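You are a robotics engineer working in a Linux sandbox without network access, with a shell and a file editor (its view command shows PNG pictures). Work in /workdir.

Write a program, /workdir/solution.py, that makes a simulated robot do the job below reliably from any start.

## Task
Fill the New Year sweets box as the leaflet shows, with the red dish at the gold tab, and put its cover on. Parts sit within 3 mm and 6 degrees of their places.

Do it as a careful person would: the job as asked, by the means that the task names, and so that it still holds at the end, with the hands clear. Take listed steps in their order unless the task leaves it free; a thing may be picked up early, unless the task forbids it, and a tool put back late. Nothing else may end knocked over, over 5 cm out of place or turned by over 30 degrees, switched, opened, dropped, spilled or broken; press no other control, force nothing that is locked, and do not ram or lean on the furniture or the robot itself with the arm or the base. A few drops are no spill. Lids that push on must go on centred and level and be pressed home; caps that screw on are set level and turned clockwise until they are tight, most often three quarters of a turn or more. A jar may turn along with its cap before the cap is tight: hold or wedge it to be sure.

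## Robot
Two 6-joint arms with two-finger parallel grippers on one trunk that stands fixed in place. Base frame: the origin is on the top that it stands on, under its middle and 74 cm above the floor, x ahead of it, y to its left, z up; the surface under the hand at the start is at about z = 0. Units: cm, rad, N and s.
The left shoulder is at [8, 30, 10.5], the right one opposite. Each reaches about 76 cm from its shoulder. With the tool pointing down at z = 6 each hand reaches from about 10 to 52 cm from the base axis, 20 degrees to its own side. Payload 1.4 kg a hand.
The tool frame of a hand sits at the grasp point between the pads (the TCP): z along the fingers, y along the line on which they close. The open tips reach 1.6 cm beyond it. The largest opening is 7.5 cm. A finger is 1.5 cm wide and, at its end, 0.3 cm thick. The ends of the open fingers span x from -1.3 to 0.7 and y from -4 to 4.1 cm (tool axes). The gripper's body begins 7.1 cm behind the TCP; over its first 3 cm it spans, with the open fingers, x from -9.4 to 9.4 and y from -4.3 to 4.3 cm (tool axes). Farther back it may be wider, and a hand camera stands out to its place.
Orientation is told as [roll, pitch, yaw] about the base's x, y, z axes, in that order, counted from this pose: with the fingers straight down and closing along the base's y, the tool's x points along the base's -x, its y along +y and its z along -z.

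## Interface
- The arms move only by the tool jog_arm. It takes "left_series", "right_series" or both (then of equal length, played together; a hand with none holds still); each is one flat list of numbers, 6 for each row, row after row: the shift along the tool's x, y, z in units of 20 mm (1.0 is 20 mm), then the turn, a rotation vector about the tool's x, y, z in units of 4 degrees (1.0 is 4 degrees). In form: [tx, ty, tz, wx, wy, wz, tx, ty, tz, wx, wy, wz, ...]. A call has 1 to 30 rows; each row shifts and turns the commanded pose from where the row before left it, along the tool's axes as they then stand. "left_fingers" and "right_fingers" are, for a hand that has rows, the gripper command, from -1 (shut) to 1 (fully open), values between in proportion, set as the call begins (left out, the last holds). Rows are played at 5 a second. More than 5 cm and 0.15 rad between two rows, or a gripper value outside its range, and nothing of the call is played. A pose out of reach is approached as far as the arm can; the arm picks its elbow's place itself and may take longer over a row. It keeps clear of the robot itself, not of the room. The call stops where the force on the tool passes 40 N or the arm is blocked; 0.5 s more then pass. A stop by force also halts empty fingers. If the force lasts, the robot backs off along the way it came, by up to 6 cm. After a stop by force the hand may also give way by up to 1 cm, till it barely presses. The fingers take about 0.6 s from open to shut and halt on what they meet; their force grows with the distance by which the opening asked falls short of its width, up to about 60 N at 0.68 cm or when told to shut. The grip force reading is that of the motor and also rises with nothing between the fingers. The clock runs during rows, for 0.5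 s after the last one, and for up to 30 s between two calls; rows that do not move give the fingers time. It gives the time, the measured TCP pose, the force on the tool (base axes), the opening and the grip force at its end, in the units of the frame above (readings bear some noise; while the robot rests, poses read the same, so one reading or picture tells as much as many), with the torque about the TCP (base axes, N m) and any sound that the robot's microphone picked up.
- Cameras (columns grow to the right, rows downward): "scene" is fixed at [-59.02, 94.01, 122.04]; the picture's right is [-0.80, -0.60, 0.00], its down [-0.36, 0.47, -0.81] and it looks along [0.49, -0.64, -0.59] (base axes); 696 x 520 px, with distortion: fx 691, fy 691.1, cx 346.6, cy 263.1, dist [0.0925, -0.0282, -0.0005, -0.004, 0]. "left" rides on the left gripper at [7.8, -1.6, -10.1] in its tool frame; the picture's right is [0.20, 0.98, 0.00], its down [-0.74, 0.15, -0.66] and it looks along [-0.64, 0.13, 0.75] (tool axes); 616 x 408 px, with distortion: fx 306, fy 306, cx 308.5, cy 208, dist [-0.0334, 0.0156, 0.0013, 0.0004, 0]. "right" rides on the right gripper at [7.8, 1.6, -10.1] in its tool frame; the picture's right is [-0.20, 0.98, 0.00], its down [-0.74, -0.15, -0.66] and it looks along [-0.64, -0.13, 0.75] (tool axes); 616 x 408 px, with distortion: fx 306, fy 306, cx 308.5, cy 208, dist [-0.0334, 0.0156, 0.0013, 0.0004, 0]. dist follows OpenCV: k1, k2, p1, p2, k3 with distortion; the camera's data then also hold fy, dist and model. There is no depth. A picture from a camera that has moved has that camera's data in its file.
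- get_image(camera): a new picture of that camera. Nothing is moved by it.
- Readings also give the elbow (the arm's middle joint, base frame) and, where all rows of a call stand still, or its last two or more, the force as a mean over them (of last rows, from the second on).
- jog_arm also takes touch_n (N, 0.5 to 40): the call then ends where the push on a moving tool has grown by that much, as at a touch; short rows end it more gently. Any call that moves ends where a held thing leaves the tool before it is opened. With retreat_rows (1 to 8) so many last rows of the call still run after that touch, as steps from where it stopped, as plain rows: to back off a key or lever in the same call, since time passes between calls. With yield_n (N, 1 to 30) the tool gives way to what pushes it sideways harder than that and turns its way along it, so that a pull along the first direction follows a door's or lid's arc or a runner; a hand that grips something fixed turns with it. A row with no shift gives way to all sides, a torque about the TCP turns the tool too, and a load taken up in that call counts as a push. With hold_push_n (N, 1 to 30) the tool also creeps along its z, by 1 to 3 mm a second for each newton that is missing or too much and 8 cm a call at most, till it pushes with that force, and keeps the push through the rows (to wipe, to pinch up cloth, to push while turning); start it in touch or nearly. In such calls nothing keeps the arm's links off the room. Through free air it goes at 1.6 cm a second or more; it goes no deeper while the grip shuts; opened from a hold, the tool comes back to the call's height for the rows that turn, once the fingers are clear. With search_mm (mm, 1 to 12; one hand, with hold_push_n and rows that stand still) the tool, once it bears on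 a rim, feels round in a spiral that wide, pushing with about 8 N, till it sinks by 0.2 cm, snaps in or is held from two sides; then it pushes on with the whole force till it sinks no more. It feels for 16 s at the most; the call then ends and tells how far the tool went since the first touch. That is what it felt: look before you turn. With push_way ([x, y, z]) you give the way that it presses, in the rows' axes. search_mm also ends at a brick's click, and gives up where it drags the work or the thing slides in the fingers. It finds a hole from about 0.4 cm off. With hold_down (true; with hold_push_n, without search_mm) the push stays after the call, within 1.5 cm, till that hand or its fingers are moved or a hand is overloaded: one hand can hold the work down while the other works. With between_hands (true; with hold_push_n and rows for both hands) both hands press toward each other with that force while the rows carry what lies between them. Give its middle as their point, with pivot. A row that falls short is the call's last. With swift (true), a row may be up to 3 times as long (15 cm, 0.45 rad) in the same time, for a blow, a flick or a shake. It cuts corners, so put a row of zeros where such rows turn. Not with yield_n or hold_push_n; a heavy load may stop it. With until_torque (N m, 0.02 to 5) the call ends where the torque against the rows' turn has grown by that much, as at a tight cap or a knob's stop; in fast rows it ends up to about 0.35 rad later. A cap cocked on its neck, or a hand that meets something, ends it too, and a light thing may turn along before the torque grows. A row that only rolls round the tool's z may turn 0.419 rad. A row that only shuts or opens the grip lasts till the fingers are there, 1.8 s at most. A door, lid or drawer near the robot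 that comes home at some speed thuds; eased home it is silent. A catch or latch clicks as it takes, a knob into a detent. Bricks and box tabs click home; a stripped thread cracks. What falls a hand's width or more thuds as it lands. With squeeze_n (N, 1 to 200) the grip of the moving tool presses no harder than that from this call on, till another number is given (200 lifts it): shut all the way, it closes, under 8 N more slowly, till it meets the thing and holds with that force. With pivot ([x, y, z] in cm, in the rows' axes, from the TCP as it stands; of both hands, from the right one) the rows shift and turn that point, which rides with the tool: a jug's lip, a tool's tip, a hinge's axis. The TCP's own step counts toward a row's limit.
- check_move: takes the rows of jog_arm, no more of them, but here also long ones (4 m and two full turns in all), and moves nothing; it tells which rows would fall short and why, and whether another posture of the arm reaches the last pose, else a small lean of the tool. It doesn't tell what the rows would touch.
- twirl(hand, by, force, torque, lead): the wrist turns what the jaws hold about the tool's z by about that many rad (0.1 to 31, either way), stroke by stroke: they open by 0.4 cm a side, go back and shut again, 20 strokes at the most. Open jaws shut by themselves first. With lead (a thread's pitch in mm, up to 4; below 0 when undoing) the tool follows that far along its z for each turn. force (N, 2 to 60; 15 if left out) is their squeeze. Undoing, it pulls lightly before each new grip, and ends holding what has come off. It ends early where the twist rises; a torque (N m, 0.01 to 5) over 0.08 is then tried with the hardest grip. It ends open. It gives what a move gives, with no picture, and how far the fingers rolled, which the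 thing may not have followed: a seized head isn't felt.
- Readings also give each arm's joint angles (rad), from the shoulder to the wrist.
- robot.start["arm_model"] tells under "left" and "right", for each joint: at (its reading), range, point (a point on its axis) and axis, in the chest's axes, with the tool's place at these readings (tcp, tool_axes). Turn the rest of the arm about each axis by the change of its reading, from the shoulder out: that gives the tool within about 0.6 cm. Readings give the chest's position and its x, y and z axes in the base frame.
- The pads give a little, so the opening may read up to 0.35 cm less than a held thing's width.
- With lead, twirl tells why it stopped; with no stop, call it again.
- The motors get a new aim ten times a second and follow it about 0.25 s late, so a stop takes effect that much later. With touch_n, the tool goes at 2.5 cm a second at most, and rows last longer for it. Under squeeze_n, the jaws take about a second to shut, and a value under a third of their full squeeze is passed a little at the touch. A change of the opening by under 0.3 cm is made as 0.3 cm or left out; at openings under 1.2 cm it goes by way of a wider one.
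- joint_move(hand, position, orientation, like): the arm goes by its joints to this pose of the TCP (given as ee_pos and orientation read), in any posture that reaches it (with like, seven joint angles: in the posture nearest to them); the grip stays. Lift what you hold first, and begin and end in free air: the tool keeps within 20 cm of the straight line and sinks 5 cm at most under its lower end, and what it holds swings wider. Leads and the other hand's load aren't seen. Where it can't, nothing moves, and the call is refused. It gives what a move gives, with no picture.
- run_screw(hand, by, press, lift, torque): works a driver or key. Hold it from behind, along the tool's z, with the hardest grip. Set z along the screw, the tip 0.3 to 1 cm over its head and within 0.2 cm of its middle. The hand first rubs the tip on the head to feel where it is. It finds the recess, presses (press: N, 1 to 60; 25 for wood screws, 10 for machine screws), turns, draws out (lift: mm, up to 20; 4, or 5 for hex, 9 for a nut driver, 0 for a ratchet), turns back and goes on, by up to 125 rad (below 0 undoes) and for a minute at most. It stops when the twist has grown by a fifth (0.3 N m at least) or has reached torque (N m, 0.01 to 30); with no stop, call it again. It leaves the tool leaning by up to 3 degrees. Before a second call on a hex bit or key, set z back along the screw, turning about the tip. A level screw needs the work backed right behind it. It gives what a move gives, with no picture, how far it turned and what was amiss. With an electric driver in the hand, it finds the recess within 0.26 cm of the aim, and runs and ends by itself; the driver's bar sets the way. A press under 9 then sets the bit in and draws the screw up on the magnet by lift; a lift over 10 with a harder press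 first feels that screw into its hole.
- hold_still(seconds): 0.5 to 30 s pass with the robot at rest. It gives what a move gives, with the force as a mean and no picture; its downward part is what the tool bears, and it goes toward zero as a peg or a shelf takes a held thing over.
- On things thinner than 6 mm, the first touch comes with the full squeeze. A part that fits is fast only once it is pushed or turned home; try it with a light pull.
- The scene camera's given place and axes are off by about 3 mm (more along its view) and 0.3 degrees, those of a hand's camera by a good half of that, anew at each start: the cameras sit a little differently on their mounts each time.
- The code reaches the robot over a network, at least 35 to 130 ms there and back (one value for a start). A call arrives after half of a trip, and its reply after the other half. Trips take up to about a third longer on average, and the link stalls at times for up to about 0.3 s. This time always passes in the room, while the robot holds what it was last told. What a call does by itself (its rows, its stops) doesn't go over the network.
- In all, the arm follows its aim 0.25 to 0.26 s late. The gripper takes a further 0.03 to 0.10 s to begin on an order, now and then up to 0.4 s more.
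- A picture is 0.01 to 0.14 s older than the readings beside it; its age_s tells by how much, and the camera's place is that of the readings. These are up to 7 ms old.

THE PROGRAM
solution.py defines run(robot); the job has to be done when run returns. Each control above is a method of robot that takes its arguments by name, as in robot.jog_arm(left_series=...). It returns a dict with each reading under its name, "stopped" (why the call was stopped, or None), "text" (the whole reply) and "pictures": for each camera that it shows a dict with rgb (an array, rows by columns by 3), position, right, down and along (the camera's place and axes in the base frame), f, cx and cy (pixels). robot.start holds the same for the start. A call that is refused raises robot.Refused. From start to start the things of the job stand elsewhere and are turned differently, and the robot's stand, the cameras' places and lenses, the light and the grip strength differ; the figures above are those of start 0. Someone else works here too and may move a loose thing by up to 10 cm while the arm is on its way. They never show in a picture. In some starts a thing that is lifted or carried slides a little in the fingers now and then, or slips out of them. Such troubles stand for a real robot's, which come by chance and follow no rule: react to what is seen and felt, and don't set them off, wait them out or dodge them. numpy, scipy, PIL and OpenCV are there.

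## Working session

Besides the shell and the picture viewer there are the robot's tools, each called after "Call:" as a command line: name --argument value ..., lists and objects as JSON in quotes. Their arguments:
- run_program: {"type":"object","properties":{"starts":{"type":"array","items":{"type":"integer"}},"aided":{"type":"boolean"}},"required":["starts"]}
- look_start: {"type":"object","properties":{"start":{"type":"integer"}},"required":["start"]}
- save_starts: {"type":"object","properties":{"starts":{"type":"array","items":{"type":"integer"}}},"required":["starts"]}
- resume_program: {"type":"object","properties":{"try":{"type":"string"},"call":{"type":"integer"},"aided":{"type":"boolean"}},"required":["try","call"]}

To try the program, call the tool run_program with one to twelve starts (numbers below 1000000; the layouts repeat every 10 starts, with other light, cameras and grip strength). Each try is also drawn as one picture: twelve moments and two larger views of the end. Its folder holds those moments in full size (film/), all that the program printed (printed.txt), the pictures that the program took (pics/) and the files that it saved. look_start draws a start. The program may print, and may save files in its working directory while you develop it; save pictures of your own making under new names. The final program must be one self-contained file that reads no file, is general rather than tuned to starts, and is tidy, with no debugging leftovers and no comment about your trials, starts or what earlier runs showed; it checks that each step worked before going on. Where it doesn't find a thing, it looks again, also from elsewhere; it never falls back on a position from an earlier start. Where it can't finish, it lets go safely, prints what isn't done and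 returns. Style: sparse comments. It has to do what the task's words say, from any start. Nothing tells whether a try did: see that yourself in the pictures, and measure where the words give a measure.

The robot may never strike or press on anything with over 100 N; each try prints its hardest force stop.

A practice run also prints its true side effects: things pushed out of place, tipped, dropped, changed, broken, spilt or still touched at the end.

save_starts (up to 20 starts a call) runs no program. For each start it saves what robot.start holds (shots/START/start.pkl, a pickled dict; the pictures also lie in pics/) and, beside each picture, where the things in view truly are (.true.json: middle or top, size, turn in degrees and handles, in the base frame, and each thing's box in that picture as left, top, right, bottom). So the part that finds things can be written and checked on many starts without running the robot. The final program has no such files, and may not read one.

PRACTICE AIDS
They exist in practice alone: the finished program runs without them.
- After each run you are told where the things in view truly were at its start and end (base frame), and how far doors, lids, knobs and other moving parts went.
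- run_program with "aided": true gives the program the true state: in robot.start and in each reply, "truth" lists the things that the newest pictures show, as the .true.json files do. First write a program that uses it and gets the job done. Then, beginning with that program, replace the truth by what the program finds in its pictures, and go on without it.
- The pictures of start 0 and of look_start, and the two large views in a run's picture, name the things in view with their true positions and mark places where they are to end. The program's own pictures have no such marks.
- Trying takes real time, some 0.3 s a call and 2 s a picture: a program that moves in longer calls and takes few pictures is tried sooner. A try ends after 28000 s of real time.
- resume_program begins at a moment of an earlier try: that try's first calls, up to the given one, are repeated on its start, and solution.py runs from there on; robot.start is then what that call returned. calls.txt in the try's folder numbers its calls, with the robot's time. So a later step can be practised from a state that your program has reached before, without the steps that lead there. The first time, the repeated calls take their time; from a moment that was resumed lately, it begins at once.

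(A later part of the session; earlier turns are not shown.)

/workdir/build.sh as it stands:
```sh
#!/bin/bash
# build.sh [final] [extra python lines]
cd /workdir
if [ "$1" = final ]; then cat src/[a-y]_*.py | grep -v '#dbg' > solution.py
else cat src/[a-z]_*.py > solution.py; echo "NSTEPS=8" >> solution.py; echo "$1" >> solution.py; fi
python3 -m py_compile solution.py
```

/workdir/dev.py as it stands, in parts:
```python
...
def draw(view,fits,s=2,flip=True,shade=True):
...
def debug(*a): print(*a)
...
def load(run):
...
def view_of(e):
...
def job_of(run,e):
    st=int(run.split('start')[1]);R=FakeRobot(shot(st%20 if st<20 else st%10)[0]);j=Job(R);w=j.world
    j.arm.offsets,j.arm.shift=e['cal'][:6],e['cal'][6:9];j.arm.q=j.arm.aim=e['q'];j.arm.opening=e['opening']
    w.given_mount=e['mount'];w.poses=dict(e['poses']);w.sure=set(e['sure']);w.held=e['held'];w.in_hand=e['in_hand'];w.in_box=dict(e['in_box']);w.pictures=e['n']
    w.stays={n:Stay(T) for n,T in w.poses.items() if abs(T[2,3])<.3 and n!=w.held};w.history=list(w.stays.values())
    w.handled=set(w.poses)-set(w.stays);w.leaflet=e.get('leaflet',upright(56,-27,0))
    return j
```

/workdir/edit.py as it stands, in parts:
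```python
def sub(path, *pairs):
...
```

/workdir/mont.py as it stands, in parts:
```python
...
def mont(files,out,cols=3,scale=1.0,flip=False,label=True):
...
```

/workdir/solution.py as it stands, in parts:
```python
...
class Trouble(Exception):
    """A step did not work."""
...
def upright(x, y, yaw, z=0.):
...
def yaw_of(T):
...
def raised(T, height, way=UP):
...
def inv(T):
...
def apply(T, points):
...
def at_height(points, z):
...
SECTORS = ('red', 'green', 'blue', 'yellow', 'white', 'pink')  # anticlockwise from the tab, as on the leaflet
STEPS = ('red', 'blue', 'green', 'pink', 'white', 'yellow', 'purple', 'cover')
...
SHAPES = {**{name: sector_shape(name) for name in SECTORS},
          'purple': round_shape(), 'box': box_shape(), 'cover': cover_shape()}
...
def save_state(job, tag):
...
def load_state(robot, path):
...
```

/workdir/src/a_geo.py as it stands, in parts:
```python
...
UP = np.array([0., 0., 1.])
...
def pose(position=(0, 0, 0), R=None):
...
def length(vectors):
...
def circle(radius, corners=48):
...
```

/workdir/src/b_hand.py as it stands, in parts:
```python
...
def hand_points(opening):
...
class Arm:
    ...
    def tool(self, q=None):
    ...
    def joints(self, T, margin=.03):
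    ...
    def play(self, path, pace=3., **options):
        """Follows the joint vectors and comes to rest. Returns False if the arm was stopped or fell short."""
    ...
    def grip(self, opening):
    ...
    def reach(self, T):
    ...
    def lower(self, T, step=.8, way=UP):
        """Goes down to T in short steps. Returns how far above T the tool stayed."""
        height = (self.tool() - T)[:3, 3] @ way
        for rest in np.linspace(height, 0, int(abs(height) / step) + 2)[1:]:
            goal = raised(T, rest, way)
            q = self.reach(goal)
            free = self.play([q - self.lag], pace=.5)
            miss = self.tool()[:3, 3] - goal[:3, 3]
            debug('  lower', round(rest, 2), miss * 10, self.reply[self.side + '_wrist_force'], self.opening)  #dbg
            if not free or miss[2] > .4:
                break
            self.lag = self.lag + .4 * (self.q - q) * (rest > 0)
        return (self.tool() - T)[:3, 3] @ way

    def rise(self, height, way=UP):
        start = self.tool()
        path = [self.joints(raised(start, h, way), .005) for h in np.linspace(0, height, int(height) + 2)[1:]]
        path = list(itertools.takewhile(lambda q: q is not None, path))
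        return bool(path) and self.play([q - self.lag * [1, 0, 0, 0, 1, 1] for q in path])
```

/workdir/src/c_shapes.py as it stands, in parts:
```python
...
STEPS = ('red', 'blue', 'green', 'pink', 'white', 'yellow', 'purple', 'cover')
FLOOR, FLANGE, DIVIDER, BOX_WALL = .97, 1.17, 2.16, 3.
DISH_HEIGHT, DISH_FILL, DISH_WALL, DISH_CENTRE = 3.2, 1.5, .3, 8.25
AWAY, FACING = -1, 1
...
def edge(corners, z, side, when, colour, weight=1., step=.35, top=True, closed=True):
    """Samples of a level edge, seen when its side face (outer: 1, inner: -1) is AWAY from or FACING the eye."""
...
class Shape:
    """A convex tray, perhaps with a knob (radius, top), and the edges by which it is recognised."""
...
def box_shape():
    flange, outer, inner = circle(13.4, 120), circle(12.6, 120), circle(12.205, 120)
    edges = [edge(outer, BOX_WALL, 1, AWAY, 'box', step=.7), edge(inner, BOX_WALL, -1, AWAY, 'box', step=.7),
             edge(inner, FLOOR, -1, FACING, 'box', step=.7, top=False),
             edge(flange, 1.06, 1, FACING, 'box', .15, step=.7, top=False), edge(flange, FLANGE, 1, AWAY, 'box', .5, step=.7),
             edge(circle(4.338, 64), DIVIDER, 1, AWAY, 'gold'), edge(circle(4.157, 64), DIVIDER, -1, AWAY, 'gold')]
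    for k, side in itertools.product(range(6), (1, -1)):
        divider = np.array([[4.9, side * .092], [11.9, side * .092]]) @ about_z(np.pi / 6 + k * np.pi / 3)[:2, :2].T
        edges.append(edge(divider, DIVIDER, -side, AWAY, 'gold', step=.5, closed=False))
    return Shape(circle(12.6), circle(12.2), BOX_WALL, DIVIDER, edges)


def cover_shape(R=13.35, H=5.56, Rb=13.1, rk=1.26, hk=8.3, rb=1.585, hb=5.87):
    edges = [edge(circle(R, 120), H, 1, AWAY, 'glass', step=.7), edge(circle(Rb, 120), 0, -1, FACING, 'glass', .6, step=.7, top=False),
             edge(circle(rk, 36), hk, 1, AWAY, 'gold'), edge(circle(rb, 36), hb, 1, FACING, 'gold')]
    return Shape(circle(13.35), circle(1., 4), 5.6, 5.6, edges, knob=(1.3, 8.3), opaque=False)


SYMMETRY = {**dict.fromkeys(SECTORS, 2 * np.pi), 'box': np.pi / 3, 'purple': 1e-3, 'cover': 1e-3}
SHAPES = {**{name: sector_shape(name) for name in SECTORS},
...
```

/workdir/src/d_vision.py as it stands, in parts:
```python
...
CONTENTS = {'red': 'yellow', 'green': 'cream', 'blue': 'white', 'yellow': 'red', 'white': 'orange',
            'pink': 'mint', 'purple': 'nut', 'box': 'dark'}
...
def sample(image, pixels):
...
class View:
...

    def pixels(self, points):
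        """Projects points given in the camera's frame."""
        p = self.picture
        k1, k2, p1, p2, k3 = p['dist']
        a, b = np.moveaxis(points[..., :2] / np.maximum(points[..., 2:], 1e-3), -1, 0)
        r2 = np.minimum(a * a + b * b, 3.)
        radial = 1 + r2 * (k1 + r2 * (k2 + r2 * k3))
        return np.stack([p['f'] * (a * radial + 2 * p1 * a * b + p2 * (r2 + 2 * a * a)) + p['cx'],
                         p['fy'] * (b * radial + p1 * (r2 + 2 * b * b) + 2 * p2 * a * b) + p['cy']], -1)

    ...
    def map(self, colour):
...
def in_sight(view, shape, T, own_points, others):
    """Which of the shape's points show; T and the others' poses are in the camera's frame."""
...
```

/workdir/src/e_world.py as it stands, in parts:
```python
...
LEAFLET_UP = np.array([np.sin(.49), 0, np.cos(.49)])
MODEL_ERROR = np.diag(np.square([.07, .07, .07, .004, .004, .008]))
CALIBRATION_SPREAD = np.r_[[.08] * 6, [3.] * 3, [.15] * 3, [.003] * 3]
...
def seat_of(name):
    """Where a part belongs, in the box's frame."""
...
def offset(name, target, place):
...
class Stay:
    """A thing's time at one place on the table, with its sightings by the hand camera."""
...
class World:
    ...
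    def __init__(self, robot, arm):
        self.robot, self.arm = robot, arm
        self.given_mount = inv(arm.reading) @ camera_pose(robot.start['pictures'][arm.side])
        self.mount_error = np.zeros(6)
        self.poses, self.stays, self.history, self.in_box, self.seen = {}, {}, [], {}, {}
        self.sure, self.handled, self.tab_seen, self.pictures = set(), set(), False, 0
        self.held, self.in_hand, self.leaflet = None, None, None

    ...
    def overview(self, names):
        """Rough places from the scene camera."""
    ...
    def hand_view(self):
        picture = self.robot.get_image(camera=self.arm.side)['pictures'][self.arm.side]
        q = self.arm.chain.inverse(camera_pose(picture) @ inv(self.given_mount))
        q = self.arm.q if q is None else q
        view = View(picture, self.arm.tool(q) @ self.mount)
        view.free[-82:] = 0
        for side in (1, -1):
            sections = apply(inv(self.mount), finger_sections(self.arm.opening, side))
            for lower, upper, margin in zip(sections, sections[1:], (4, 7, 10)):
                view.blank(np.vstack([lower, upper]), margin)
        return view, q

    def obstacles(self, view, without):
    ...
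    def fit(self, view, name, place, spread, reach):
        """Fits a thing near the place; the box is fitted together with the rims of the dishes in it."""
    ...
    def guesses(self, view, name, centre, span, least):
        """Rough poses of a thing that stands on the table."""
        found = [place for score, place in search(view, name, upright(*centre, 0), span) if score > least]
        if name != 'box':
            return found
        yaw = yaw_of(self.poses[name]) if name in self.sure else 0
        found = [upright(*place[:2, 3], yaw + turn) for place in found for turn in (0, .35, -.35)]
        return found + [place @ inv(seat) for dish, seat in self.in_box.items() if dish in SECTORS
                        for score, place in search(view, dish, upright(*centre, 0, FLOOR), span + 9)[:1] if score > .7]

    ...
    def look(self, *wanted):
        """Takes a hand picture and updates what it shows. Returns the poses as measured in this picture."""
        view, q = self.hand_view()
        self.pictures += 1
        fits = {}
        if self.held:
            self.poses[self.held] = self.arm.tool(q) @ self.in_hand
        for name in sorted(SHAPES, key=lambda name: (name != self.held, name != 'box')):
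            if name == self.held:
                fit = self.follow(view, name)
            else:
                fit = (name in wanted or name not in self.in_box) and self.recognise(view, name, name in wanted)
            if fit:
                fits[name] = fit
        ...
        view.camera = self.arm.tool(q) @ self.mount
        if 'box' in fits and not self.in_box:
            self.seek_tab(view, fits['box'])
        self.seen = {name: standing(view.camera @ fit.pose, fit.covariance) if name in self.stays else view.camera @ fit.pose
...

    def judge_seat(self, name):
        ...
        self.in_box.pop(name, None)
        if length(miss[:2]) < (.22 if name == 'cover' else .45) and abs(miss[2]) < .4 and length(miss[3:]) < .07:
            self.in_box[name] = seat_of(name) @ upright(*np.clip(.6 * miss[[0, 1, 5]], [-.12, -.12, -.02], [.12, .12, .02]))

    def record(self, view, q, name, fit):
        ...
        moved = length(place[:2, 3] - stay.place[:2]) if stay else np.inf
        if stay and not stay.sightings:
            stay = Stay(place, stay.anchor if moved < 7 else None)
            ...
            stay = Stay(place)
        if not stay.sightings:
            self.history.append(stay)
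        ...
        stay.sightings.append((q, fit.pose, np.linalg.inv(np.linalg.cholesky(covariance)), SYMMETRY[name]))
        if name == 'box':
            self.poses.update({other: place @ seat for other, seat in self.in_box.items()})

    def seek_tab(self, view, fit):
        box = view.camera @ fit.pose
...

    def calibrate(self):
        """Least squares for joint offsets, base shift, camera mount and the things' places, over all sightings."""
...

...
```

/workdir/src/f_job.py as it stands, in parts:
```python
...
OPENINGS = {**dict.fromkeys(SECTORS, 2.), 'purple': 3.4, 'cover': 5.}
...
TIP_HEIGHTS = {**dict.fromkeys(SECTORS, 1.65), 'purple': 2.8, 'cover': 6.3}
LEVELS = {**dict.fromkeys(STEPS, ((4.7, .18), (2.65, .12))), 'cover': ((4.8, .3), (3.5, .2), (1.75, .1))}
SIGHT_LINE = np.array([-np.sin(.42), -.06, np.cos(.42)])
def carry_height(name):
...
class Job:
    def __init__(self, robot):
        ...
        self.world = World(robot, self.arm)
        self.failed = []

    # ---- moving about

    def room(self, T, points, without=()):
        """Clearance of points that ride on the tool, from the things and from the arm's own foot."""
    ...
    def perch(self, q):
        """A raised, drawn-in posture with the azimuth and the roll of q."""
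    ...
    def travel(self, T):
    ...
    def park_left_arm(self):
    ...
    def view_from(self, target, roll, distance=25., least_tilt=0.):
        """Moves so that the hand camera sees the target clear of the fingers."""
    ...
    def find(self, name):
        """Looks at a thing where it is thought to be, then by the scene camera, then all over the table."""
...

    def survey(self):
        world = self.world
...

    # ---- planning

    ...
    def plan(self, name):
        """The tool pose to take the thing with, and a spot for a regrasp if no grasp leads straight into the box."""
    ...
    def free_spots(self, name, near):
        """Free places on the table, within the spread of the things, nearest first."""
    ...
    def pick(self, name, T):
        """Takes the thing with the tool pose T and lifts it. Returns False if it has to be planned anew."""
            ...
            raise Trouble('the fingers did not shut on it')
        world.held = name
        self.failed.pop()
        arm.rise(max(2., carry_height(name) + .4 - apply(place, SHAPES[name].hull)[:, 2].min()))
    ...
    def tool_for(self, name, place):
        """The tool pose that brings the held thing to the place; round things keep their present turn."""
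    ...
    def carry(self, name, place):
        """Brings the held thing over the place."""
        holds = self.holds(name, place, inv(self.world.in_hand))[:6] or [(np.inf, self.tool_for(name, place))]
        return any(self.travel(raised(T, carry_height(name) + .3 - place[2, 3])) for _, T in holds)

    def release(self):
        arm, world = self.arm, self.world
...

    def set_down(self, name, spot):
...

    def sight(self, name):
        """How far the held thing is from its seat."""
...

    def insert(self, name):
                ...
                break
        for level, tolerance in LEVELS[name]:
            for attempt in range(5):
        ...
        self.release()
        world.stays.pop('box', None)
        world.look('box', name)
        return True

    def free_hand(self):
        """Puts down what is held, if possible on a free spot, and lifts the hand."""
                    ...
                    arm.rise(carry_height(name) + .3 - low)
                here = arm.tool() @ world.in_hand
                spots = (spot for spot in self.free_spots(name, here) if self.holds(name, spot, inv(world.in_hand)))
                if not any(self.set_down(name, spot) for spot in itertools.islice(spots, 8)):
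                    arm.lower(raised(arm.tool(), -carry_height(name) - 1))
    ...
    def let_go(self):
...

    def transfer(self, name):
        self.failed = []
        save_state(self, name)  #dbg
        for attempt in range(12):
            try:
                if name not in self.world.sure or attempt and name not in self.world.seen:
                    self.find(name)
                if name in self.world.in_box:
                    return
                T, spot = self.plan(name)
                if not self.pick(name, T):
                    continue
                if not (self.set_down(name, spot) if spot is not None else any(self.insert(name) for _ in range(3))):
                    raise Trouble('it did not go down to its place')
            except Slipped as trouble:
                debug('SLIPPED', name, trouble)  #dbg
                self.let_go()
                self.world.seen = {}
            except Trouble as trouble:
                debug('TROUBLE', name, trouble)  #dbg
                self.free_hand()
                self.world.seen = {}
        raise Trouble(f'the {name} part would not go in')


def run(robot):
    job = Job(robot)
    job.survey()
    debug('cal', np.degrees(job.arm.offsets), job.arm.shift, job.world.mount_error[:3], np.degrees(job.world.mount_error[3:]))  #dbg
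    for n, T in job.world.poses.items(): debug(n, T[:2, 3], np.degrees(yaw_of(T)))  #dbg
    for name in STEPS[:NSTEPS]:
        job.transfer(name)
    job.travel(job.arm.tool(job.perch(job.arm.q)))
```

```bash
cd /workdir; python3 - <<'E'
from edit import sub
sub('c_shapes.py',
 (("def cover_shape(", "SYMMETRY = "), '''def cover_shape():
    foot = edge(circle(1.58, 48), 5.83, 1, FACING, 'gold', 1.2)
    foot['face'] = .5 * foot['face'] + .86 * UP
    edges = [edge(circle(13.24, 120), 5.59, 1, AWAY, 'glass', step=.7), edge(circle(1.243, 36), 8.3, 1, AWAY, 'gold'), foot,
             edge(circle(13.12, 120), 0, -1, FACING, 'glass', .7, step=.7, top=False)]
    return Shape(circle(13.35), circle(1., 4), 5.6, 5.6, edges, knob=(1.3, 8.3), opaque=False)


'''),
 ("FLOOR, FLANGE, DIVIDER, BOX_WALL = .97, 1.17, 2.16, 3.", "FLOOR, FLANGE, DIVIDER, BOX_WALL = .97, 1.06, 2.16, 3."),
 ("edge(flange, 1.06, 1, FACING, 'box', .15, step=.7, top=False), edge(flange, FLANGE, 1, AWAY, 'box', .5, step=.7)", "edge(flange, FLANGE, 1, FACING, 'box', .15, step=.7, top=False), edge(flange, 1.17, 1, AWAY, 'box', .5, step=.7)"))
E
cat edit.py; sed -n '/def cover_shape/,/^SHAPES/p' src/c_shapes.py
cat > t7.py <<'E'
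from dev import *
def deveil(v,most,size=41):
    dark=cv2.erode(cv2.blur(v.image.min(2),(3,3)),np.ones((size,size),np.uint8))
    veil=cv2.blur(np.minimum(dark,most),(size//2,size//2))
    v.hsv=cv2.cvtColor(np.maximum(v.image-veil[...,None],1e-3),cv2.COLOR_RGB2HSV);v.maps={}
ims=[]
for run in sys.argv[1:]:
    L=load(run)
    for i,e in enumerate(L):
        if not('cover' in e['fits'] and length((e['poses']['cover']-e['poses']['box'])[:2,3])<3): continue
        j=job_of(run,e);w=j.world;out=[]
        for most in(0,.15,.25):
            v=view_of(e)
            if most: deveil(v,most)
            b=w.fit(v,'box',w.poses['box'],(1,1,.4,.03,.03,.15),.7);out.append(f'{b.quality:.2f}/{b.count:.0f}')
            if i in(80,89): ims.append(draw(v,[b],1.))
        v=view_of(e);c=w.fit(v,'cover',w.poses['cover'],[.3]*3+[.04]*3,.4)
        m=offset('cover',b.pose@seat_of('cover'),c.pose)
        print(run,i,e['held'],out,f'{c.quality:.2f}/{c.count:.0f}',b.pose[:3,:3].T@0*0 if 0 else '',(v.camera@b.pose)[:3,:3]@m[:3]*10,np.degrees(m[3:5]))
mont(ims[-6:],'/tmp/a.png',3)
E
sed -i 's/,b.pose\[:3,:3\].T@0\*0 if 0 else ..//' t7.py; python3 t7.py 012_start1 012_start3 013_start5
```

```text
def sub(path, *pairs):
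    path='/workdir/src/'+path
    s=open(path).read()
    for a,b in pairs:
        if isinstance(a,tuple):
            assert s.count(a[0])==1,(path,a[0],s.count(a[0]))
            i=s.index(a[0]);j=s.index(a[1],i) if a[1] else len(s)
            s=s[:i]+b+s[j:]
        else:
            assert s.count(a)==1,(path,a,s.count(a))
            s=s.replace(a,b)
    open(path,'w').write(s)
def cover_shape():
    foot = edge(circle(1.58, 48), 5.83, 1, FACING, 'gold', 1.2)
    foot['face'] = .5 * foot['face'] + .86 * UP
    edges = [edge(circle(13.24, 120), 5.59, 1, AWAY, 'glass', step=.7), edge(circle(1.243, 36), 8.3, 1, AWAY, 'gold'), foot,
             edge(circle(13.12, 120), 0, -1, FACING, 'glass', .7, step=.7, top=False)]
    return Shape(circle(13.35), circle(1., 4), 5.6, 5.6, edges, knob=(1.3, 8.3), opaque=False)


SYMMETRY = {**dict.fromkeys(SECTORS, 2 * np.pi), 'box': np.pi / 3, 'purple': 1e-3, 'cover': 1e-3}
SHAPES = {**{name: sector_shape(name) for name in SECTORS},
012_start1 71 cover ['0.66/303', '0.73/336', '0.83/381'] 0.55/72 [ 9.24  9.09 52.55] [-2.77  1.52]
012_start1 72 cover ['0.63/314', '0.69/345', '0.75/372'] 0.54/71 [ 0.35 -0.4  37.33] [ 0.07 -0.01]
012_start1 73 cover ['0.63/334', '0.69/366', '0.73/387'] 0.49/52 [-0.88 -1.62 24.82] [ 0.16 -0.11]
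012_start1 74 cover ['0.54/320', '0.57/338', '0.56/333'] 0.68/60 [1.95 1.7  5.34] [-0.19  0.29]
012_start1 75 cover ['0.54/323', '0.56/337', '0.56/336'] 0.66/60 [1.5  0.69 4.14] [-0.16  0.51]
012_start1 76 cover ['0.54/323', '0.58/343', '0.56/336'] 0.70/63 [1.13 0.52 5.18] [-0.23  0.23]
012_start1 77 cover ['0.54/324', '0.58/345', '0.57/341'] 0.70/63 [1.39 1.22 5.88] [-0.56  0.23]
012_start1 78 cover ['0.55/324', '0.56/335', '0.56/332'] 0.62/55 [0.71 0.64 4.69] [-0.61  0.34]
012_start1 79 cover ['0.51/309', '0.53/323', '0.53/324'] 0.58/51 [1.27 0.84 2.61] [0.05 0.13]
012_start1 80 None ['0.50/125', '0.53/131', '0.67/167'] 0.77/64 [-0.46  0.29  0.24] [-0.02 -0.05]
012_start3 74 cover ['0.72/346', '0.84/401', '0.84/403'] 0.63/84 [ 9.85  1.9  55.44] [-1.92  2.43]
012_start3 75 cover ['0.71/365', '0.81/419', '0.83/426'] 0.69/92 [-1.31 -0.18 36.19] [ 0.22 -0.57]
012_start3 76 cover ['0.71/382', '0.77/415', '0.79/426'] 0.58/70 [ 0.66  1.27 27.25] [0.06 0.15]
012_start3 77 cover ['0.74/393', '0.77/413', '0.80/430'] 0.63/59 [ 0.66  0.52 22.87] [-0.16  0.65]
012_start3 78 cover ['0.70/373', '0.78/419', '0.80/426'] 0.55/72 [-0.86 -1.71 25.2 ] [ 0.16 -0.53]
012_start3 79 cover ['0.65/367', '0.68/383', '0.71/401'] 0.80/72 [0.31 0.81 5.98] [ 0.04 -0.01]
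012_start3 80 cover ['0.67/374', '0.66/372', '0.70/392'] 0.79/71 [1.36 0.15 6.21] [0.04 0.35]
012_start3 81 cover ['0.65/364', '0.65/368', '0.68/383'] 0.72/65 [0.51 0.47 6.59] [-0.1   0.23]
012_start3 82 cover ['0.63/352', '0.65/365', '0.67/378'] 0.82/74 [0.23 0.41 1.23] [-0.05  0.13]
012_start3 83 None ['0.61/243', '0.72/289', '0.73/292'] 0.86/109 [ 0.92 -0.02 -0.63] [0.31 0.14]
013_start5 78 cover ['0.66/351', '0.72/386', '0.77/413'] 0.71/100 [ 9.21 -9.8  53.72] [2.82 1.84]
013_start5 79 cover ['0.70/386', '0.75/415', '0.80/442'] 0.52/72 [ 5.05 -4.67 34.64] [2.88 1.3 ]
013_start5 80 cover ['0.61/314', '0.69/351', '0.74/377'] 0.55/75 [-0.24 -1.95 37.95] [0.11 0.19]
013_start5 81 cover ['0.62/346', '0.71/394', '0.75/417'] 0.56/58 [-0.67 -1.03 23.27] [0.69 0.3 ]
013_start5 82 cover ['0.64/356', '0.71/393', '0.74/409'] 0.55/57 [-0.07 -0.46 22.84] [ 0.39 -0.02]
013_start5 83 cover ['0.59/359', '0.62/378', '0.63/383'] 0.51/49 [-2.84  1.03  2.58] [-0.38 -0.84]
013_start5 84 cover ['0.62/375', '0.65/392', '0.67/404'] 0.55/52 [ 1.8  -1.93  6.85] [0.5  0.32]
013_start5 85 cover ['0.62/367', '0.63/377', '0.66/391'] 0.65/60 [ 1.67 -1.43  8.48] [0.28 0.41]
013_start5 86 cover ['0.61/367', '0.64/381', '0.65/388'] 0.54/51 [-1.83 -0.38  4.7 ] [ 0.42 -0.55]
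013_start5 87 cover ['0.63/377', '0.66/393', '0.66/397'] 0.64/59 [ 3.66 -1.94  9.07] [0.36 0.95]
013_start5 88 cover ['0.59/369', '0.61/381', '0.60/372'] 0.62/59 [ 2.59 -1.58  0.97] [1.03 0.32]
013_start5 89 None ['0.48/178', '0.55/203', '0.57/212'] 0.92/104 [-0.06 -0.98  0.42] [0.11 0.59]
013_start5 90 None ['0.44/325', '0.49/360', '0.53/388'] 0.84/120 [ 2.27 -0.76  0.58] [ 0.08 -0.04]
013_start5 91 None ['0.57/412', '0.66/478', '0.69/500'] 0.80/107 [0.9  1.22 0.5 ] [0.54 0.04]
013_start5 92 None ['0.53/102', '0.70/135', '0.70/135'] 1.00/43 [ 1.33  0.5  -0.17] [0.34 0.35]
013_start5 93 None ['0.51/86', '0.71/119', '0.71/117'] 0.98/58 [-0.44 -0.09  2.2 ] [-0.62  0.63]
013_start5 94 None ['0.47/307', '0.48/312', '0.53/347'] 0.75/34 [ 2.3  -0.17 -0.34] [-1.27 -0.4 ]
013_start5 95 None ['0.47/271', '0.51/299', '0.54/314'] 0.89/59 [0.82 2.14 0.61] [0.75 0.4 ]
013_start5 96 None ['0.39/237', '0.53/323', '0.56/346'] 0.81/97 [3.19 0.79 0.21] [-0.43 -0.89]
013_start5 97 None ['0.44/328', '0.49/362', '0.51/381'] 0.79/83 [2.6  2.2  0.29] [ 0.47 -0.23]
```

```bash
cd /workdir; python3 - <<'E'
from edit import sub
sub('b_hand.py',
 (("        height = (self.tool() - T)[:3, 3] @ way\n        for rest", "    def rise"), '''        height, behind = (self.tool() - T)[:3, 3] @ way, .2
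        for rest in np.linspace(height, 0, int(abs(height) / step) + 2)[1:]:
            goal = raised(T, rest, way)
            q = self.reach(goal)
            free = self.play([q - self.lag], pace=.5)
            miss = self.tool()[:3, 3] - goal[:3, 3]
            debug('  lower', round(rest, 2), miss * 10, self.reply[self.side + '_wrist_force'], self.opening)  #dbg
            if not free or miss[2] > min(behind + .4, .8):
                break
            self.lag, behind = self.lag + .4 * (self.q - q) * (rest > 0), max(miss[2], 0)
        return (self.tool() - T)[:3, 3] @ way

'''))
sub('d_vision.py',
 ("    def pixels(self, points):", '''    def unveil(self):
        """Takes the glass cover's haze out of the colours."""
        darkest = cv2.erode(cv2.blur(self.image.min(2), (3, 3)), np.ones((41, 41), np.uint8))
        haze = cv2.blur(np.minimum(darkest, .22), (20, 20))
        self.hsv = cv2.cvtColor(np.maximum(self.image - haze[..., None], 1e-3), cv2.COLOR_RGB2HSV)

    def pixels(self, points):'''))
sub('e_world.py',
 ("self.tab_seen, self.pictures = set(), set(), False, 0", "self.oriented, self.pictures = set(), set(), False, 0"),
 ("        view.free[-82:] = 0\n", "        if 'cover' in self.handled:\n            view.unveil()\n        view.free[-82:] = 0\n"),
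 ("for turn in (0, .35, -.35)]", "for turn in (0, .35, -.35, .7, -.7)[:5 if self.in_box else 3]]"),
 ("        if 'box' in fits and not self.in_box:\n            self.seek_tab(view, fits['box'])", "        if 'box' in fits and (not self.oriented or not self.in_box):\n            self.orient_box(view, fits['box'])"),
 (("        if stay and not stay.sightings:", "        if not stay.sightings:"), '''        jumped = moved > (.045 * distance if self.pictures > 4 else 8)
        if jumped and moved < np.inf and stay.sightings: debug('  new stay', name, moved)  #dbg
        if jumped or not stay.sightings:
            stay = Stay(place, stay.anchor if moved < 7 and not stay.sightings else None)
'''),
 ("        if name == 'box':\n            self.poses.update({other", "        if name == 'box':\n            self.oriented = self.oriented and not jumped\n            self.poses.update({other"),
 (("    def seek_tab(", "    def calibrate"), '''    def orient_box(self, view, fit):
        """Tells the box's six like turns apart by the gold tab and by the sweets already in it."""
        marks = [('gold', TAB)] + [(CONTENTS[name], apply(seat, SHAPES[name].sweets)) for name, seat in self.in_box.items() if name in SECTORS]
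        turns, others = [upright(0, 0, k * np.pi / 3) for k in range(6)], self.obstacles(view, ['box', *self.in_box])

        def likeness(colour, points, T):
            return np.mean(sample(view.map(colour), view.pixels(apply(T, points))) * in_sight(view, SHAPES['box'], T, points, others))

        scores = np.array([sum(likeness(*mark, fit.pose @ turn) for mark in marks) for turn in turns])
        second, best = np.sort(scores)[-2:]
        if not self.oriented or scores.argmax(): debug('tab', scores)  #dbg
        if best > .35 + 1.3 * second:
            turn = turns[scores.argmax()]
            both = np.kron(np.eye(2), turn[:3, :3])
            fit.pose, fit.covariance = fit.pose @ turn, both.T @ fit.covariance @ both
            self.stays['box'].place[2] += yaw_of(turn)
            self.poses['box'] = self.poses['box'] @ turn
            self.oriented = True

'''),
 ("MODEL_ERROR = ", "TAB = at_height(np.mgrid[13.9:14.9:.3, -1.2:1.3:.4].reshape(2, -1).T, .6)\nMODEL_ERROR = "),
 ("(.22 if name == 'cover' else .45)", ".45"),
)
sub('f_job.py',
 ("'cover': ((4.8, .3), (3.5, .2), (1.75, .1))}", "'cover': ((4.8, .3), (3.5, .12))}"),
 ("        self.failed = []\n\n    # ---- moving", "        self.failed, self.origin = [], None\n\n    # ---- moving"),
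 (("    def survey(self):", "    # ---- planning"), '''    def find_box(self):
        """Looks at the box from several sides, until the arm is calibrated on it and its tab is known."""
        world = self.world
        self.find('box')
        for roll, distance, tilt, aside in ((1.3, 25, 0, 0), (-1.3, 25, 0, 0), (0, 30, .4, 0), (-.6, 24, 0, -8), (1.9, 25, 0, 0),
                                            (-1.9, 25, 0, 0), (0, 22, 0, 8), (1.3, 22, 0, -8), (-1.3, 22, 0, -8)):
            if world.pictures < 5 or not world.oriented:
                if self.view_from(world.poses['box'][:3, 3] + [aside, 0, 0], roll, distance, tilt):
                    world.look('box')
        if not world.oriented:
            raise Trouble('the gold tab is not to be found')

    def survey(self):
        world = self.world
        self.park_left_arm()
        self.arm.grip(OPENINGS['red'])
        world.overview(SHAPES)
        self.find_box()
        for name in sorted(STEPS, key=lambda name: name not in world.poses):
            if name not in world.sure:
                self.find(name)

    def inspect(self, names):
        """Looks the box over. Returns those of the parts that do not sit in their places."""
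        world, unseen = self.world, set(names)
        for roll in (0, .9, -.9):
            if unseen and self.view_from(world.poses['box'][:3, 3], roll):
                unseen -= set(world.look('box', *unseen))
        for name in unseen:
            world.in_box.pop(name, None)
            world.seen.pop(name, None)
        return [name for name in names if name not in world.in_box]

'''),
 ("        world.held = name\n", "        world.held, self.origin = name, place\n"),
 (("        holds = self.holds(name, place, inv(self.world.in_hand))[:6] or", "    def release"), '''        holds = [T for _, T in self.holds(name, place, inv(self.world.in_hand))[:6]]
        T = self.tool_for(name, place)
        if not holds and self.arm.joints(T, .015) is not None and self.room(T, hand_points(OPENINGS[name]), [name]) > 0:
            holds = [T]
        return any(self.travel(raised(T, carry_height(name) + .3 - place[2, 3])) for T in holds)

'''),
 (("    def sight(self, name):", "        for level, tolerance"), '''    def spot_box(self):
        """Looks for the box with a thing in the hand, if need be from higher up and from the sides."""
        world, start = self.world, self.arm.tool()
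        for shift in ((0, 0, 0), (0, 0, 7), (9, 0, 7), (0, 9, 7), (-9, 0, 7), (0, -9, 7)):
            if (not any(shift) or self.travel(pose(shift) @ start)) and 'box' in world.look('box') and world.oriented:
                return
        world.oriented = False
        raise Trouble('the box does not show')

    def sight(self, name):
        """How far the held thing is from its seat."""
        world = self.world
        for _ in range(2):
            seen = world.look('box')
            if 'box' in seen and name in seen and world.oriented:
                return offset(name, seen['box'] @ seat_of(name), seen[name])
        raise Trouble('it or the box does not show')

    def insert(self, name):
        """Lowers the held thing to its seat, lining it up above each rim that it has to pass."""
        arm, world, seat = self.arm, self.world, seat_of(name)
        for _ in range(4):
            if not self.carry(name, world.poses['box'] @ seat):
                raise Trouble('there is no way to carry it')
            self.spot_box()
            miss = offset(name, world.seen['box'] @ seat, world.poses[name])
            if length(miss[:2]) < 1.5 and abs(miss[5]) < .2:
                break
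'''),
 ("        world.stays.pop('box', None)\n", "        world.stays['box'] = Stay(world.poses['box'])\n"),
 (("                here = arm.tool() @ world.in_hand\n", "                if not any(self.set_down"), '''                spots = (spot for spot in self.free_spots(name, self.origin) if self.holds(name, spot, inv(world.in_hand)))
'''),
 (("    def transfer(self, name):", None), '''    def transfer(self, name):
        """Brings a part to its seat and sees that it sits there."""
        world, self.failed = self.world, []
        save_state(self, name)  #dbg
        for attempt in range(14):
            try:
                if not world.oriented:
                    self.find_box()
                if name not in world.sure or (attempt or name in world.handled) and name not in world.seen:
                    self.find(name)
                if name in world.in_box:
                    return
                T, spot = self.plan(name)
                if not self.pick(name, T):
                    continue
                if not (self.set_down(name, spot) if spot is not None else any(self.insert(name) for _ in range(3))):
                    raise Trouble('it did not go down to its place')
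            except Slipped as trouble:
                debug('SLIPPED', name, trouble)  #dbg
                self.let_go()
                world.seen = {}
            except Trouble as trouble:
                debug('TROUBLE', name, trouble)  #dbg
                self.free_hand()
                world.seen = {}
        if name not in world.in_box:
            raise Trouble(f'the {name} part would not go in')

    def assemble(self):
        *dishes, cover = STEPS
        missing = dishes
        for _ in range(3):
            for name in missing:
                self.transfer(name)
            missing = self.inspect(dishes)
            if not missing:
                return self.transfer(cover)
        raise Trouble('not all dishes sit in their places')

    def withdraw(self):
        if self.world.held or self.arm.gripping:
            self.free_hand()
        if not self.travel(self.arm.tool(self.perch(self.arm.q))):
            self.arm.rise(8.)


def run(robot):
    job = Job(robot)
    try:
        job.survey()
        debug('cal', np.degrees(job.arm.offsets), job.arm.shift, job.world.mount_error[:3], np.degrees(job.world.mount_error[3:]))  #dbg
        for n, T in job.world.poses.items(): debug(n, T[:2, 3], np.degrees(yaw_of(T)))  #dbg
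        job.assemble()
    except (Trouble, robot.Refused) as trouble:
        print(f'Stopped: {trouble}. Not in place:', ', '.join(name for name in STEPS if name not in job.world.in_box))
    job.withdraw()
'''))
E
sed -i 's/ echo "NSTEPS=8" >> solution.py;//' build.sh; sed -i 's/w.handled=set/w.oriented=True;w.handled=set/' dev.py; grep -n "STATE cover" runs/013_start5/debug.txt; grep -n " 391.6 " runs/013_start5/calls.txt
cat > /tmp/extra.py <<'E'
def run(robot):
    job = load_state(robot, '/workdir/runs/013_start5/state_cover.pkl')
    w = job.world; w.oriented = True; job.origin = None
    print(job.inspect(STEPS[:7]))
    rel = job.release
    def release():
        arm = job.arm
        T = arm.tool()
        for d in (.3, .6, .9):
            arm.play([arm.reach(pose([0, d, .3]) @ T) - arm.lag], pace=.3)
            debug('pushed', d, job.sight('cover')[:3] * 10, w.seen['box'][:3, 3], arm.reply['right_wrist_force'])
        arm.lower(raised(arm.tool(), -.4))
        rel()
    job.release = release
    job.transfer('cover')
    job.withdraw()
E
./build.sh "$(cat /tmp/extra.py)"
```

```text
338:STATE cover clock 391.6 pictures 75
300:300 391.6 s jog_arm
301:301 391.6 s get_image
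```

Call:
resume_program --try "013_start5" --call 301

```text
start 5: the program crashed; ended at 394 s after 3 calls; force stops 0; side effects: none; picture: runs/014_start5/film.png
truly, at the start (base frame, cm): lacquer sweets box middle [29.1, -25.0, 1.5], turned -86.0 degrees; ginger dish middle [29.8, -63.4, 1.6], turned -84.0 degrees; lotus seed dish middle [42.2, -48.6, 1.6], turned -86.0 degrees; coconut dish middle [20.0, -47.0, 1.6], turned -87.0 degrees; melon seed dish middle [47.3, -72.9, 1.6], turned 23.0 degrees; kumquat dish middle [15.4, -62.9, 1.6], turned -131.0 degrees; winter melon dish middle [30.2, -47.2, 1.6], turned -92.0 degrees; peanut dish middle [50.0, -18.0, 2.5], turned -92.0 degrees; sweets box cover middle [36.3, 12.1, 4.2], turned -67.0 degrees
truly, at the end (base frame, cm): lacquer sweets box middle [22.2, -16.2, 1.5], turned -53.0 degrees; ginger dish middle [16.4, -20.8, 2.6], turned 127.0 degrees; lotus seed dish middle [23.9, -23.8, 2.6], turned -174.0 degrees; coconut dish middle [30.4, -18.9, 2.6], turned -112.0 degrees; melon seed dish middle [29.4, -10.8, 2.6], turned -53.0 degrees; kumquat dish middle [21.9, -7.6, 2.6], turned 7.0 degrees; winter melon dish middle [15.3, -12.5, 2.6], turned 68.0 degrees; peanut dish middle [22.8, -15.8, 3.5], turned -65.0 degrees; sweets box cover middle [36.3, 12.1, 4.2], turned -67.0 degrees
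['red']
Traceback (most recent call last):
  File "solution.py", line 1471, in run
    job.transfer('cover')
    ~~~~~~~~~~~~^^^^^^^^^
  File "solution.py", line 1374, in transfer
    save_state(self, name)  #dbg
    ~~~~~~~~~~^^^^^^^^^^^^
  File "solution.py", line 1449, in save_state
    pickle.dump(job, open(f'state_{tag}.pkl', 'wb'))
    ~~~~~~~~~~~^^^^^^^^^^^^^^^^^^^^^^^^^^^^^^^^^^^^^
AttributeError: Can't get local object 'run.<locals>.release'
```

```bash
cd /workdir; cat runs/014_start5/debug.txt | cut -c1-220; python3 show.py 014_start5 0
```

```text
  as seated red 0.67/40 0.85/56
  as seated green 0.87/119 0.89/122
  as seated blue 0.76/59 0.73/57
  as seated yellow 0.54/30 0.68/39
  as seated white 0.91/83 0.91/83
  as seated pink 0.87/89 0.90/91
  as seated purple 0.92/103 0.91/102
seated? purple [0.39 0.14 0.38] [ 0.03  0.11 -0.  ]
seated? green [-1.1   0.17  0.41] [ 0.11 -0.03 -0.59]
seated? blue [-1.   -0.09 -0.06] [0.   0.02 0.19]
seated? white [-0.43 -0.39 -0.  ] [-0.03 -0.02  0.05]
seated? yellow [ 0.39  0.06 -2.63] [0.78 1.66 0.37]
seated? red [2.16 0.65 4.83] [ 1.02 -0.28 -0.62]
seated? pink [ 0.14 -0.03  0.24] [-0.06 -0.01  0.27]
LOOK 0 t 393.4 tcp [ 20.48 -16.82  14.19] box:0.82/515 red:0.85/56 green:0.87/119 blue:0.76/59 yellow:0.68/39 white:0.91/83 pink:0.87/89 purple:0.92/103
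```

View /tmp/a.png

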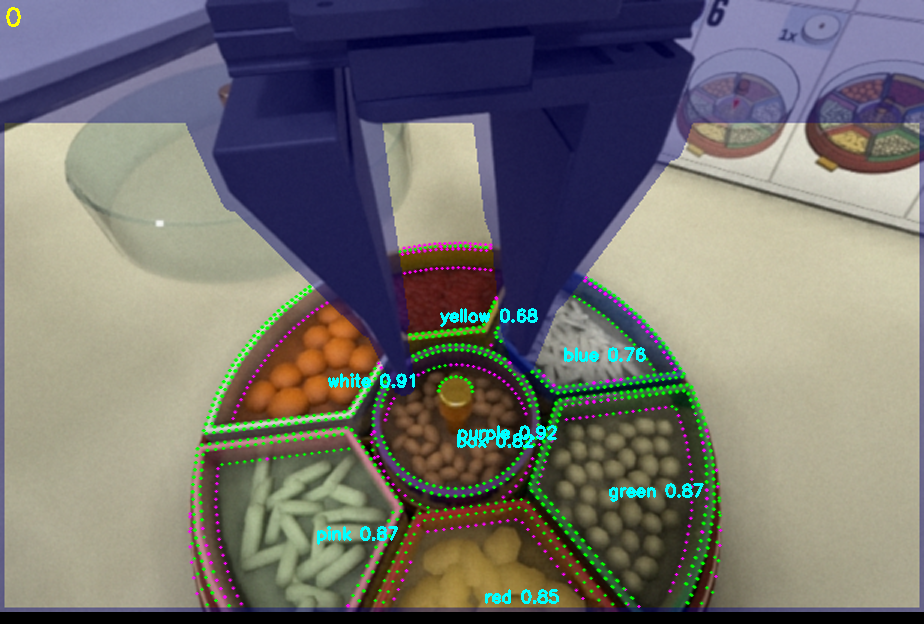

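```bash
cd /workdir; python3 - <<'E'
from edit import sub
sub('f_job.py',
 (("    def inspect(self, names):", "    # ---- planning"), '''    def inspect(self, names):
        """Looks the box over. Returns those of the parts that no view shows in their places."""
        world = self.world
        for roll in (0, 1.2, -1.2):
            if names and self.view_from(world.poses['box'][:3, 3], roll, 31.):
                seen = world.look('box', *names)
                names = [name for name in names if name not in seen or name not in world.in_box]
        world.seen = {}
        return names

'''),
 ("""                    raise Trouble('it did not go down to its place')
""", """                    raise Trouble('it did not go down to its place')
                if spot is None and name not in world.in_box:
                    world.seen = {}
"""),
 (("    def assemble(self):", "    def withdraw"), '''    def assemble(self):
        *dishes, cover = STEPS
        for name in dishes:
            self.transfer(name)
        for name in self.inspect(dishes):
            self.transfer(name)
        self.transfer(cover)

'''))
E
sed -i 's/^    job.transfer(.cover.)/    globals()["save_state"] = lambda *a: 0\n&/' /tmp/extra.py; ./build.sh "$(cat /tmp/extra.py)"
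```

```text
(no output)
```

Call:
resume_program --try "013_start5" --call 301

```text
start 5: the program ran to its end; ended at 446 s after 49 calls; force stops 0; side effects: none; picture: runs/015_start5/film.png
truly, at the start (base frame, cm): lacquer sweets box middle [29.1, -25.0, 1.5], turned -86.0 degrees; ginger dish middle [29.8, -63.4, 1.6], turned -84.0 degrees; lotus seed dish middle [42.2, -48.6, 1.6], turned -86.0 degrees; coconut dish middle [20.0, -47.0, 1.6], turned -87.0 degrees; melon seed dish middle [47.3, -72.9, 1.6], turned 23.0 degrees; kumquat dish middle [15.4, -62.9, 1.6], turned -131.0 degrees; winter melon dish middle [30.2, -47.2, 1.6], turned -92.0 degrees; peanut dish middle [50.0, -18.0, 2.5], turned -92.0 degrees; sweets box cover middle [36.3, 12.1, 4.2], turned -67.0 degrees
truly, at the end (base frame, cm): lacquer sweets box middle [22.2, -16.2, 1.5], turned -53.0 degrees; ginger dish middle [16.4, -20.8, 2.6], turned 127.0 degrees; lotus seed dish middle [23.9, -23.7, 2.6], turned -174.0 degrees; coconut dish middle [30.4, -18.9, 2.6], turned -112.0 degrees; melon seed dish middle [29.4, -10.8, 2.6], turned -53.0 degrees; kumquat dish middle [21.9, -7.6, 2.6], turned 7.0 degrees; winter melon dish middle [15.3, -12.5, 2.6], turned 68.0 degrees; peanut dish middle [22.9, -15.8, 3.5], turned -65.0 degrees; sweets box cover middle [23.0, -15.6, 5.2], turned -77.0 degrees; leaflet middle [65.7, -27.8, 13.3], turned -90.0 degrees; folded pink t-shirt middle [25.3, 90.7, 5.2], turned -90.0 degrees; folded white t-shirt middle [26.0, 90.7, 3.1], turned -89.0 degrees; folded blue t-shirt middle [24.7, 91.3, 1.0], turned -91.0 degrees
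['yellow']
```

```bash
cd /workdir; cat runs/015_start5/debug.txt | cut -c1-220; python3 show.py 015_start5 0 1 2 3
```

```text
  as seated red 0.95/113 0.96/110
  as seated green 0.77/76 0.77/75
  as seated blue 0.66/54 0.67/56
  as seated yellow 0.57/71 0.79/98
  as seated white 0.90/115 0.91/115
  as seated pink 0.98/85 0.98/85
  as seated purple 0.94/105 0.92/104
seated? blue [-1.26 -0.14 -0.08] [-0.01  0.05  0.37]
seated? purple [0.35 0.18 0.13] [ 0.04  0.04 -0.  ]
seated? red [0.57 0.7  0.2 ] [ 0.1  -0.01 -0.27]
seated? white [-0.5  -0.43  0.08] [-0.08  0.02 -0.35]
seated? green [-1.3   0.29  0.  ] [ 0.01  0.04 -0.6 ]
seated? yellow [ 1.59 -2.82 -4.76] [-0.69  1.77 -1.2 ]
seated? pink [ 0.31 -0.05  0.2 ] [-0.06 -0.02  0.43]
LOOK 0 t 395.5 tcp [ 14.2  -16.37  18.31] box:0.82/632 red:0.95/113 green:0.77/76 blue:0.66/54 yellow:0.79/98 white:0.90/115 pink:0.98/85 purple:0.94/105
plan cover 5 direct 2.34
  as seated yellow 0.00/0 0.00/0
LOOK 1 t 401.4 tcp [35.12 12.32 12.48] cover:0.68/113
pick cover [ 0.02  0.04  0.14 -0.02  0.01  0.  ] grasp [0.61 0.   8.12] 36.0 lean 1.17
  arrive [ 1.72  1.08 -2.84] [11.72  4.7   3.19 -4.55  6.3  10.52]
  arrive [0.55 0.93 3.41] [11.78  1.13  1.72 -6.7   5.78  9.28]
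  lower 1.83 [-0.09 -1.35  2.35] [-0.4, 0.3, 0.4] 4.99
  lower 0.91 [ 0.39 -1.03  4.18] [0.1, 0.0, 0.2] 4.99
  lower 0.0 [ 0.55 -0.94  3.82] [-0.2, 0.3, 0.6] 4.99
gripped 2.5 60.3 [-0.5, -2.0, 1.7] [ 0.96 -1.04  3.3 ]
  follow cover ['0.55/76', '0.56/77', '0.54/75']
  as seated yellow 0.00/0 0.00/0
LOOK 2 t 412.7 tcp [35.04 11.33 14.53] cover:0.56/77
in hand [3.45 0.95 3.4 ] [0.07 0.75 0.  ] 2.5
  follow cover ['0.68/93']
  as seated yellow 0.60/78 0.61/80
seated? yellow [-0.69  0.1   0.  ] [ 0.    0.05 -0.46]
LOOK 3 t 418.2 tcp [ 21.72 -15.64  14.74] cover:0.68/93 box:0.86/346 yellow:0.60/78
  arrive [-6.96 -5.07 -9.48] [15.96  7.53  8.53 20.41 12.67 14.89]
  arrive [-4.19 -2.87 -3.53] [19.09  9.24 10.56 35.85 14.88 13.85]
  arrive [-1.55 -0.98 -0.85] [23.12  7.82 11.61 40.88 19.94 15.85]
  follow cover ['0.68/93']
LOOK 4 t 422.5 tcp [ 22.39 -15.58  13.11] cover:0.68/93 box:0.79/425
insert 4.8 0 [ 2.01 -0.91 35.91] [ 0.04  0.07 -0.  ] 2.5
  lower 0.0 [-0.51 -0.62  0.49] [0.7, 0.5, -1.8] 2.5
  follow cover ['0.66/76']
LOOK 5 t 424.1 tcp [ 22.46 -15.57  11.96] cover:0.66/76 box:0.81/455
insert 3.5 0 [ 2.62  0.28 24.79] [ 0.2  -0.32 -0.  ] 2.5
  arrive [ 0.63  0.22 -0.45] [20.29  9.48 12.49 38.08 16.75 14.43]
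  follow cover ['0.63/75', '0.66/80']
LOOK 6 t 425.8 tcp [ 22.6  -15.42  11.82] cover:0.66/80 box:0.81/450
insert 3.5 1 [-1.27 -0.94 23.35] [-0.18  0.43 -0.  ] 2.5
  arrive [-0.28 -0.69 -1.33] [19.87 10.77 14.41 38.55 18.15 15.51]
  follow cover ['0.67/70']
LOOK 7 t 427.4 tcp [ 22.5  -15.6   11.72] cover:0.67/70 box:0.83/462
insert 3.5 2 [ 2.04  0.01 22.56] [-0.02 -0.4   0.  ] 2.5
  arrive [0.35 0.17 0.47] [18.98 13.63 11.26 40.38 17.01 14.24]
  follow cover ['0.62/72', '0.59/69', '0.67/83']
LOOK 8 t 429.0 tcp [ 22.55 -15.48  11.91] cover:0.67/83 box:0.80/444
insert 3.5 3 [ 0.53 -0.85 24.7 ] [-0.05 -0.1   0.  ] 2.5
  lower 1.96 [-0.68 -0.12 -0.79] [0.8, 0.9, -2.7] 2.5
  lower 1.3 [-0.43 -0.97 -0.45] [-0.3, 0.0, -2.7] 2.5
  lower 0.65 [-0.5  -0.83  1.57] [0.6, -0.5, -3.6] 2.5
  lower 0.0 [-0.78 -0.59  2.39] [-2.0, 0.4, 0.9] 2.5
  follow cover ['0.78/73']
LOOK 9 t 433.9 tcp [ 22.47 -15.58   9.48] cover:0.78/73 box:0.68/410
bottom [1.41 0.07 0.56] [-0.27  0.03  0.  ]
  follow cover ['0.73/69']
LOOK 10 t 435.6 tcp [ 22.43 -15.53   9.51] cover:0.73/69 box:0.67/406
pushed 0.3 [ 1.66 -0.4   0.6 ] [ 22.5  -15.31   0.13] [-1.1, -1.6, -4.0]
  follow cover ['0.70/67']
LOOK 11 t 437.0 tcp [ 22.39 -15.43   9.51] cover:0.70/67 box:0.67/404
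pushed 0.6 [ 1.25 -0.65  0.93] [ 22.5  -15.28   0.12] [-1.2, -3.8, -2.1]
  follow cover ['0.79/75']
LOOK 12 t 438.5 tcp [ 22.3  -15.38   9.52] cover:0.79/75 box:0.68/413
pushed 0.9 [ 1.51 -0.66  1.49] [ 22.46 -15.25   0.1 ] [0.2, -3.9, 0.1]
  lower 0.0 [ 0.11 -0.69  3.69] [0.7, -1.7, 0.9] 2.5
  as seated cover 0.85/107 0.87/108
seated? cover [ 0.62 -0.72  0.32] [-0.08  0.23  0.  ]
LOOK 13 t 443.6 tcp [ 22.87 -14.88  14.61] box:0.66/274 cover:0.85/107
```

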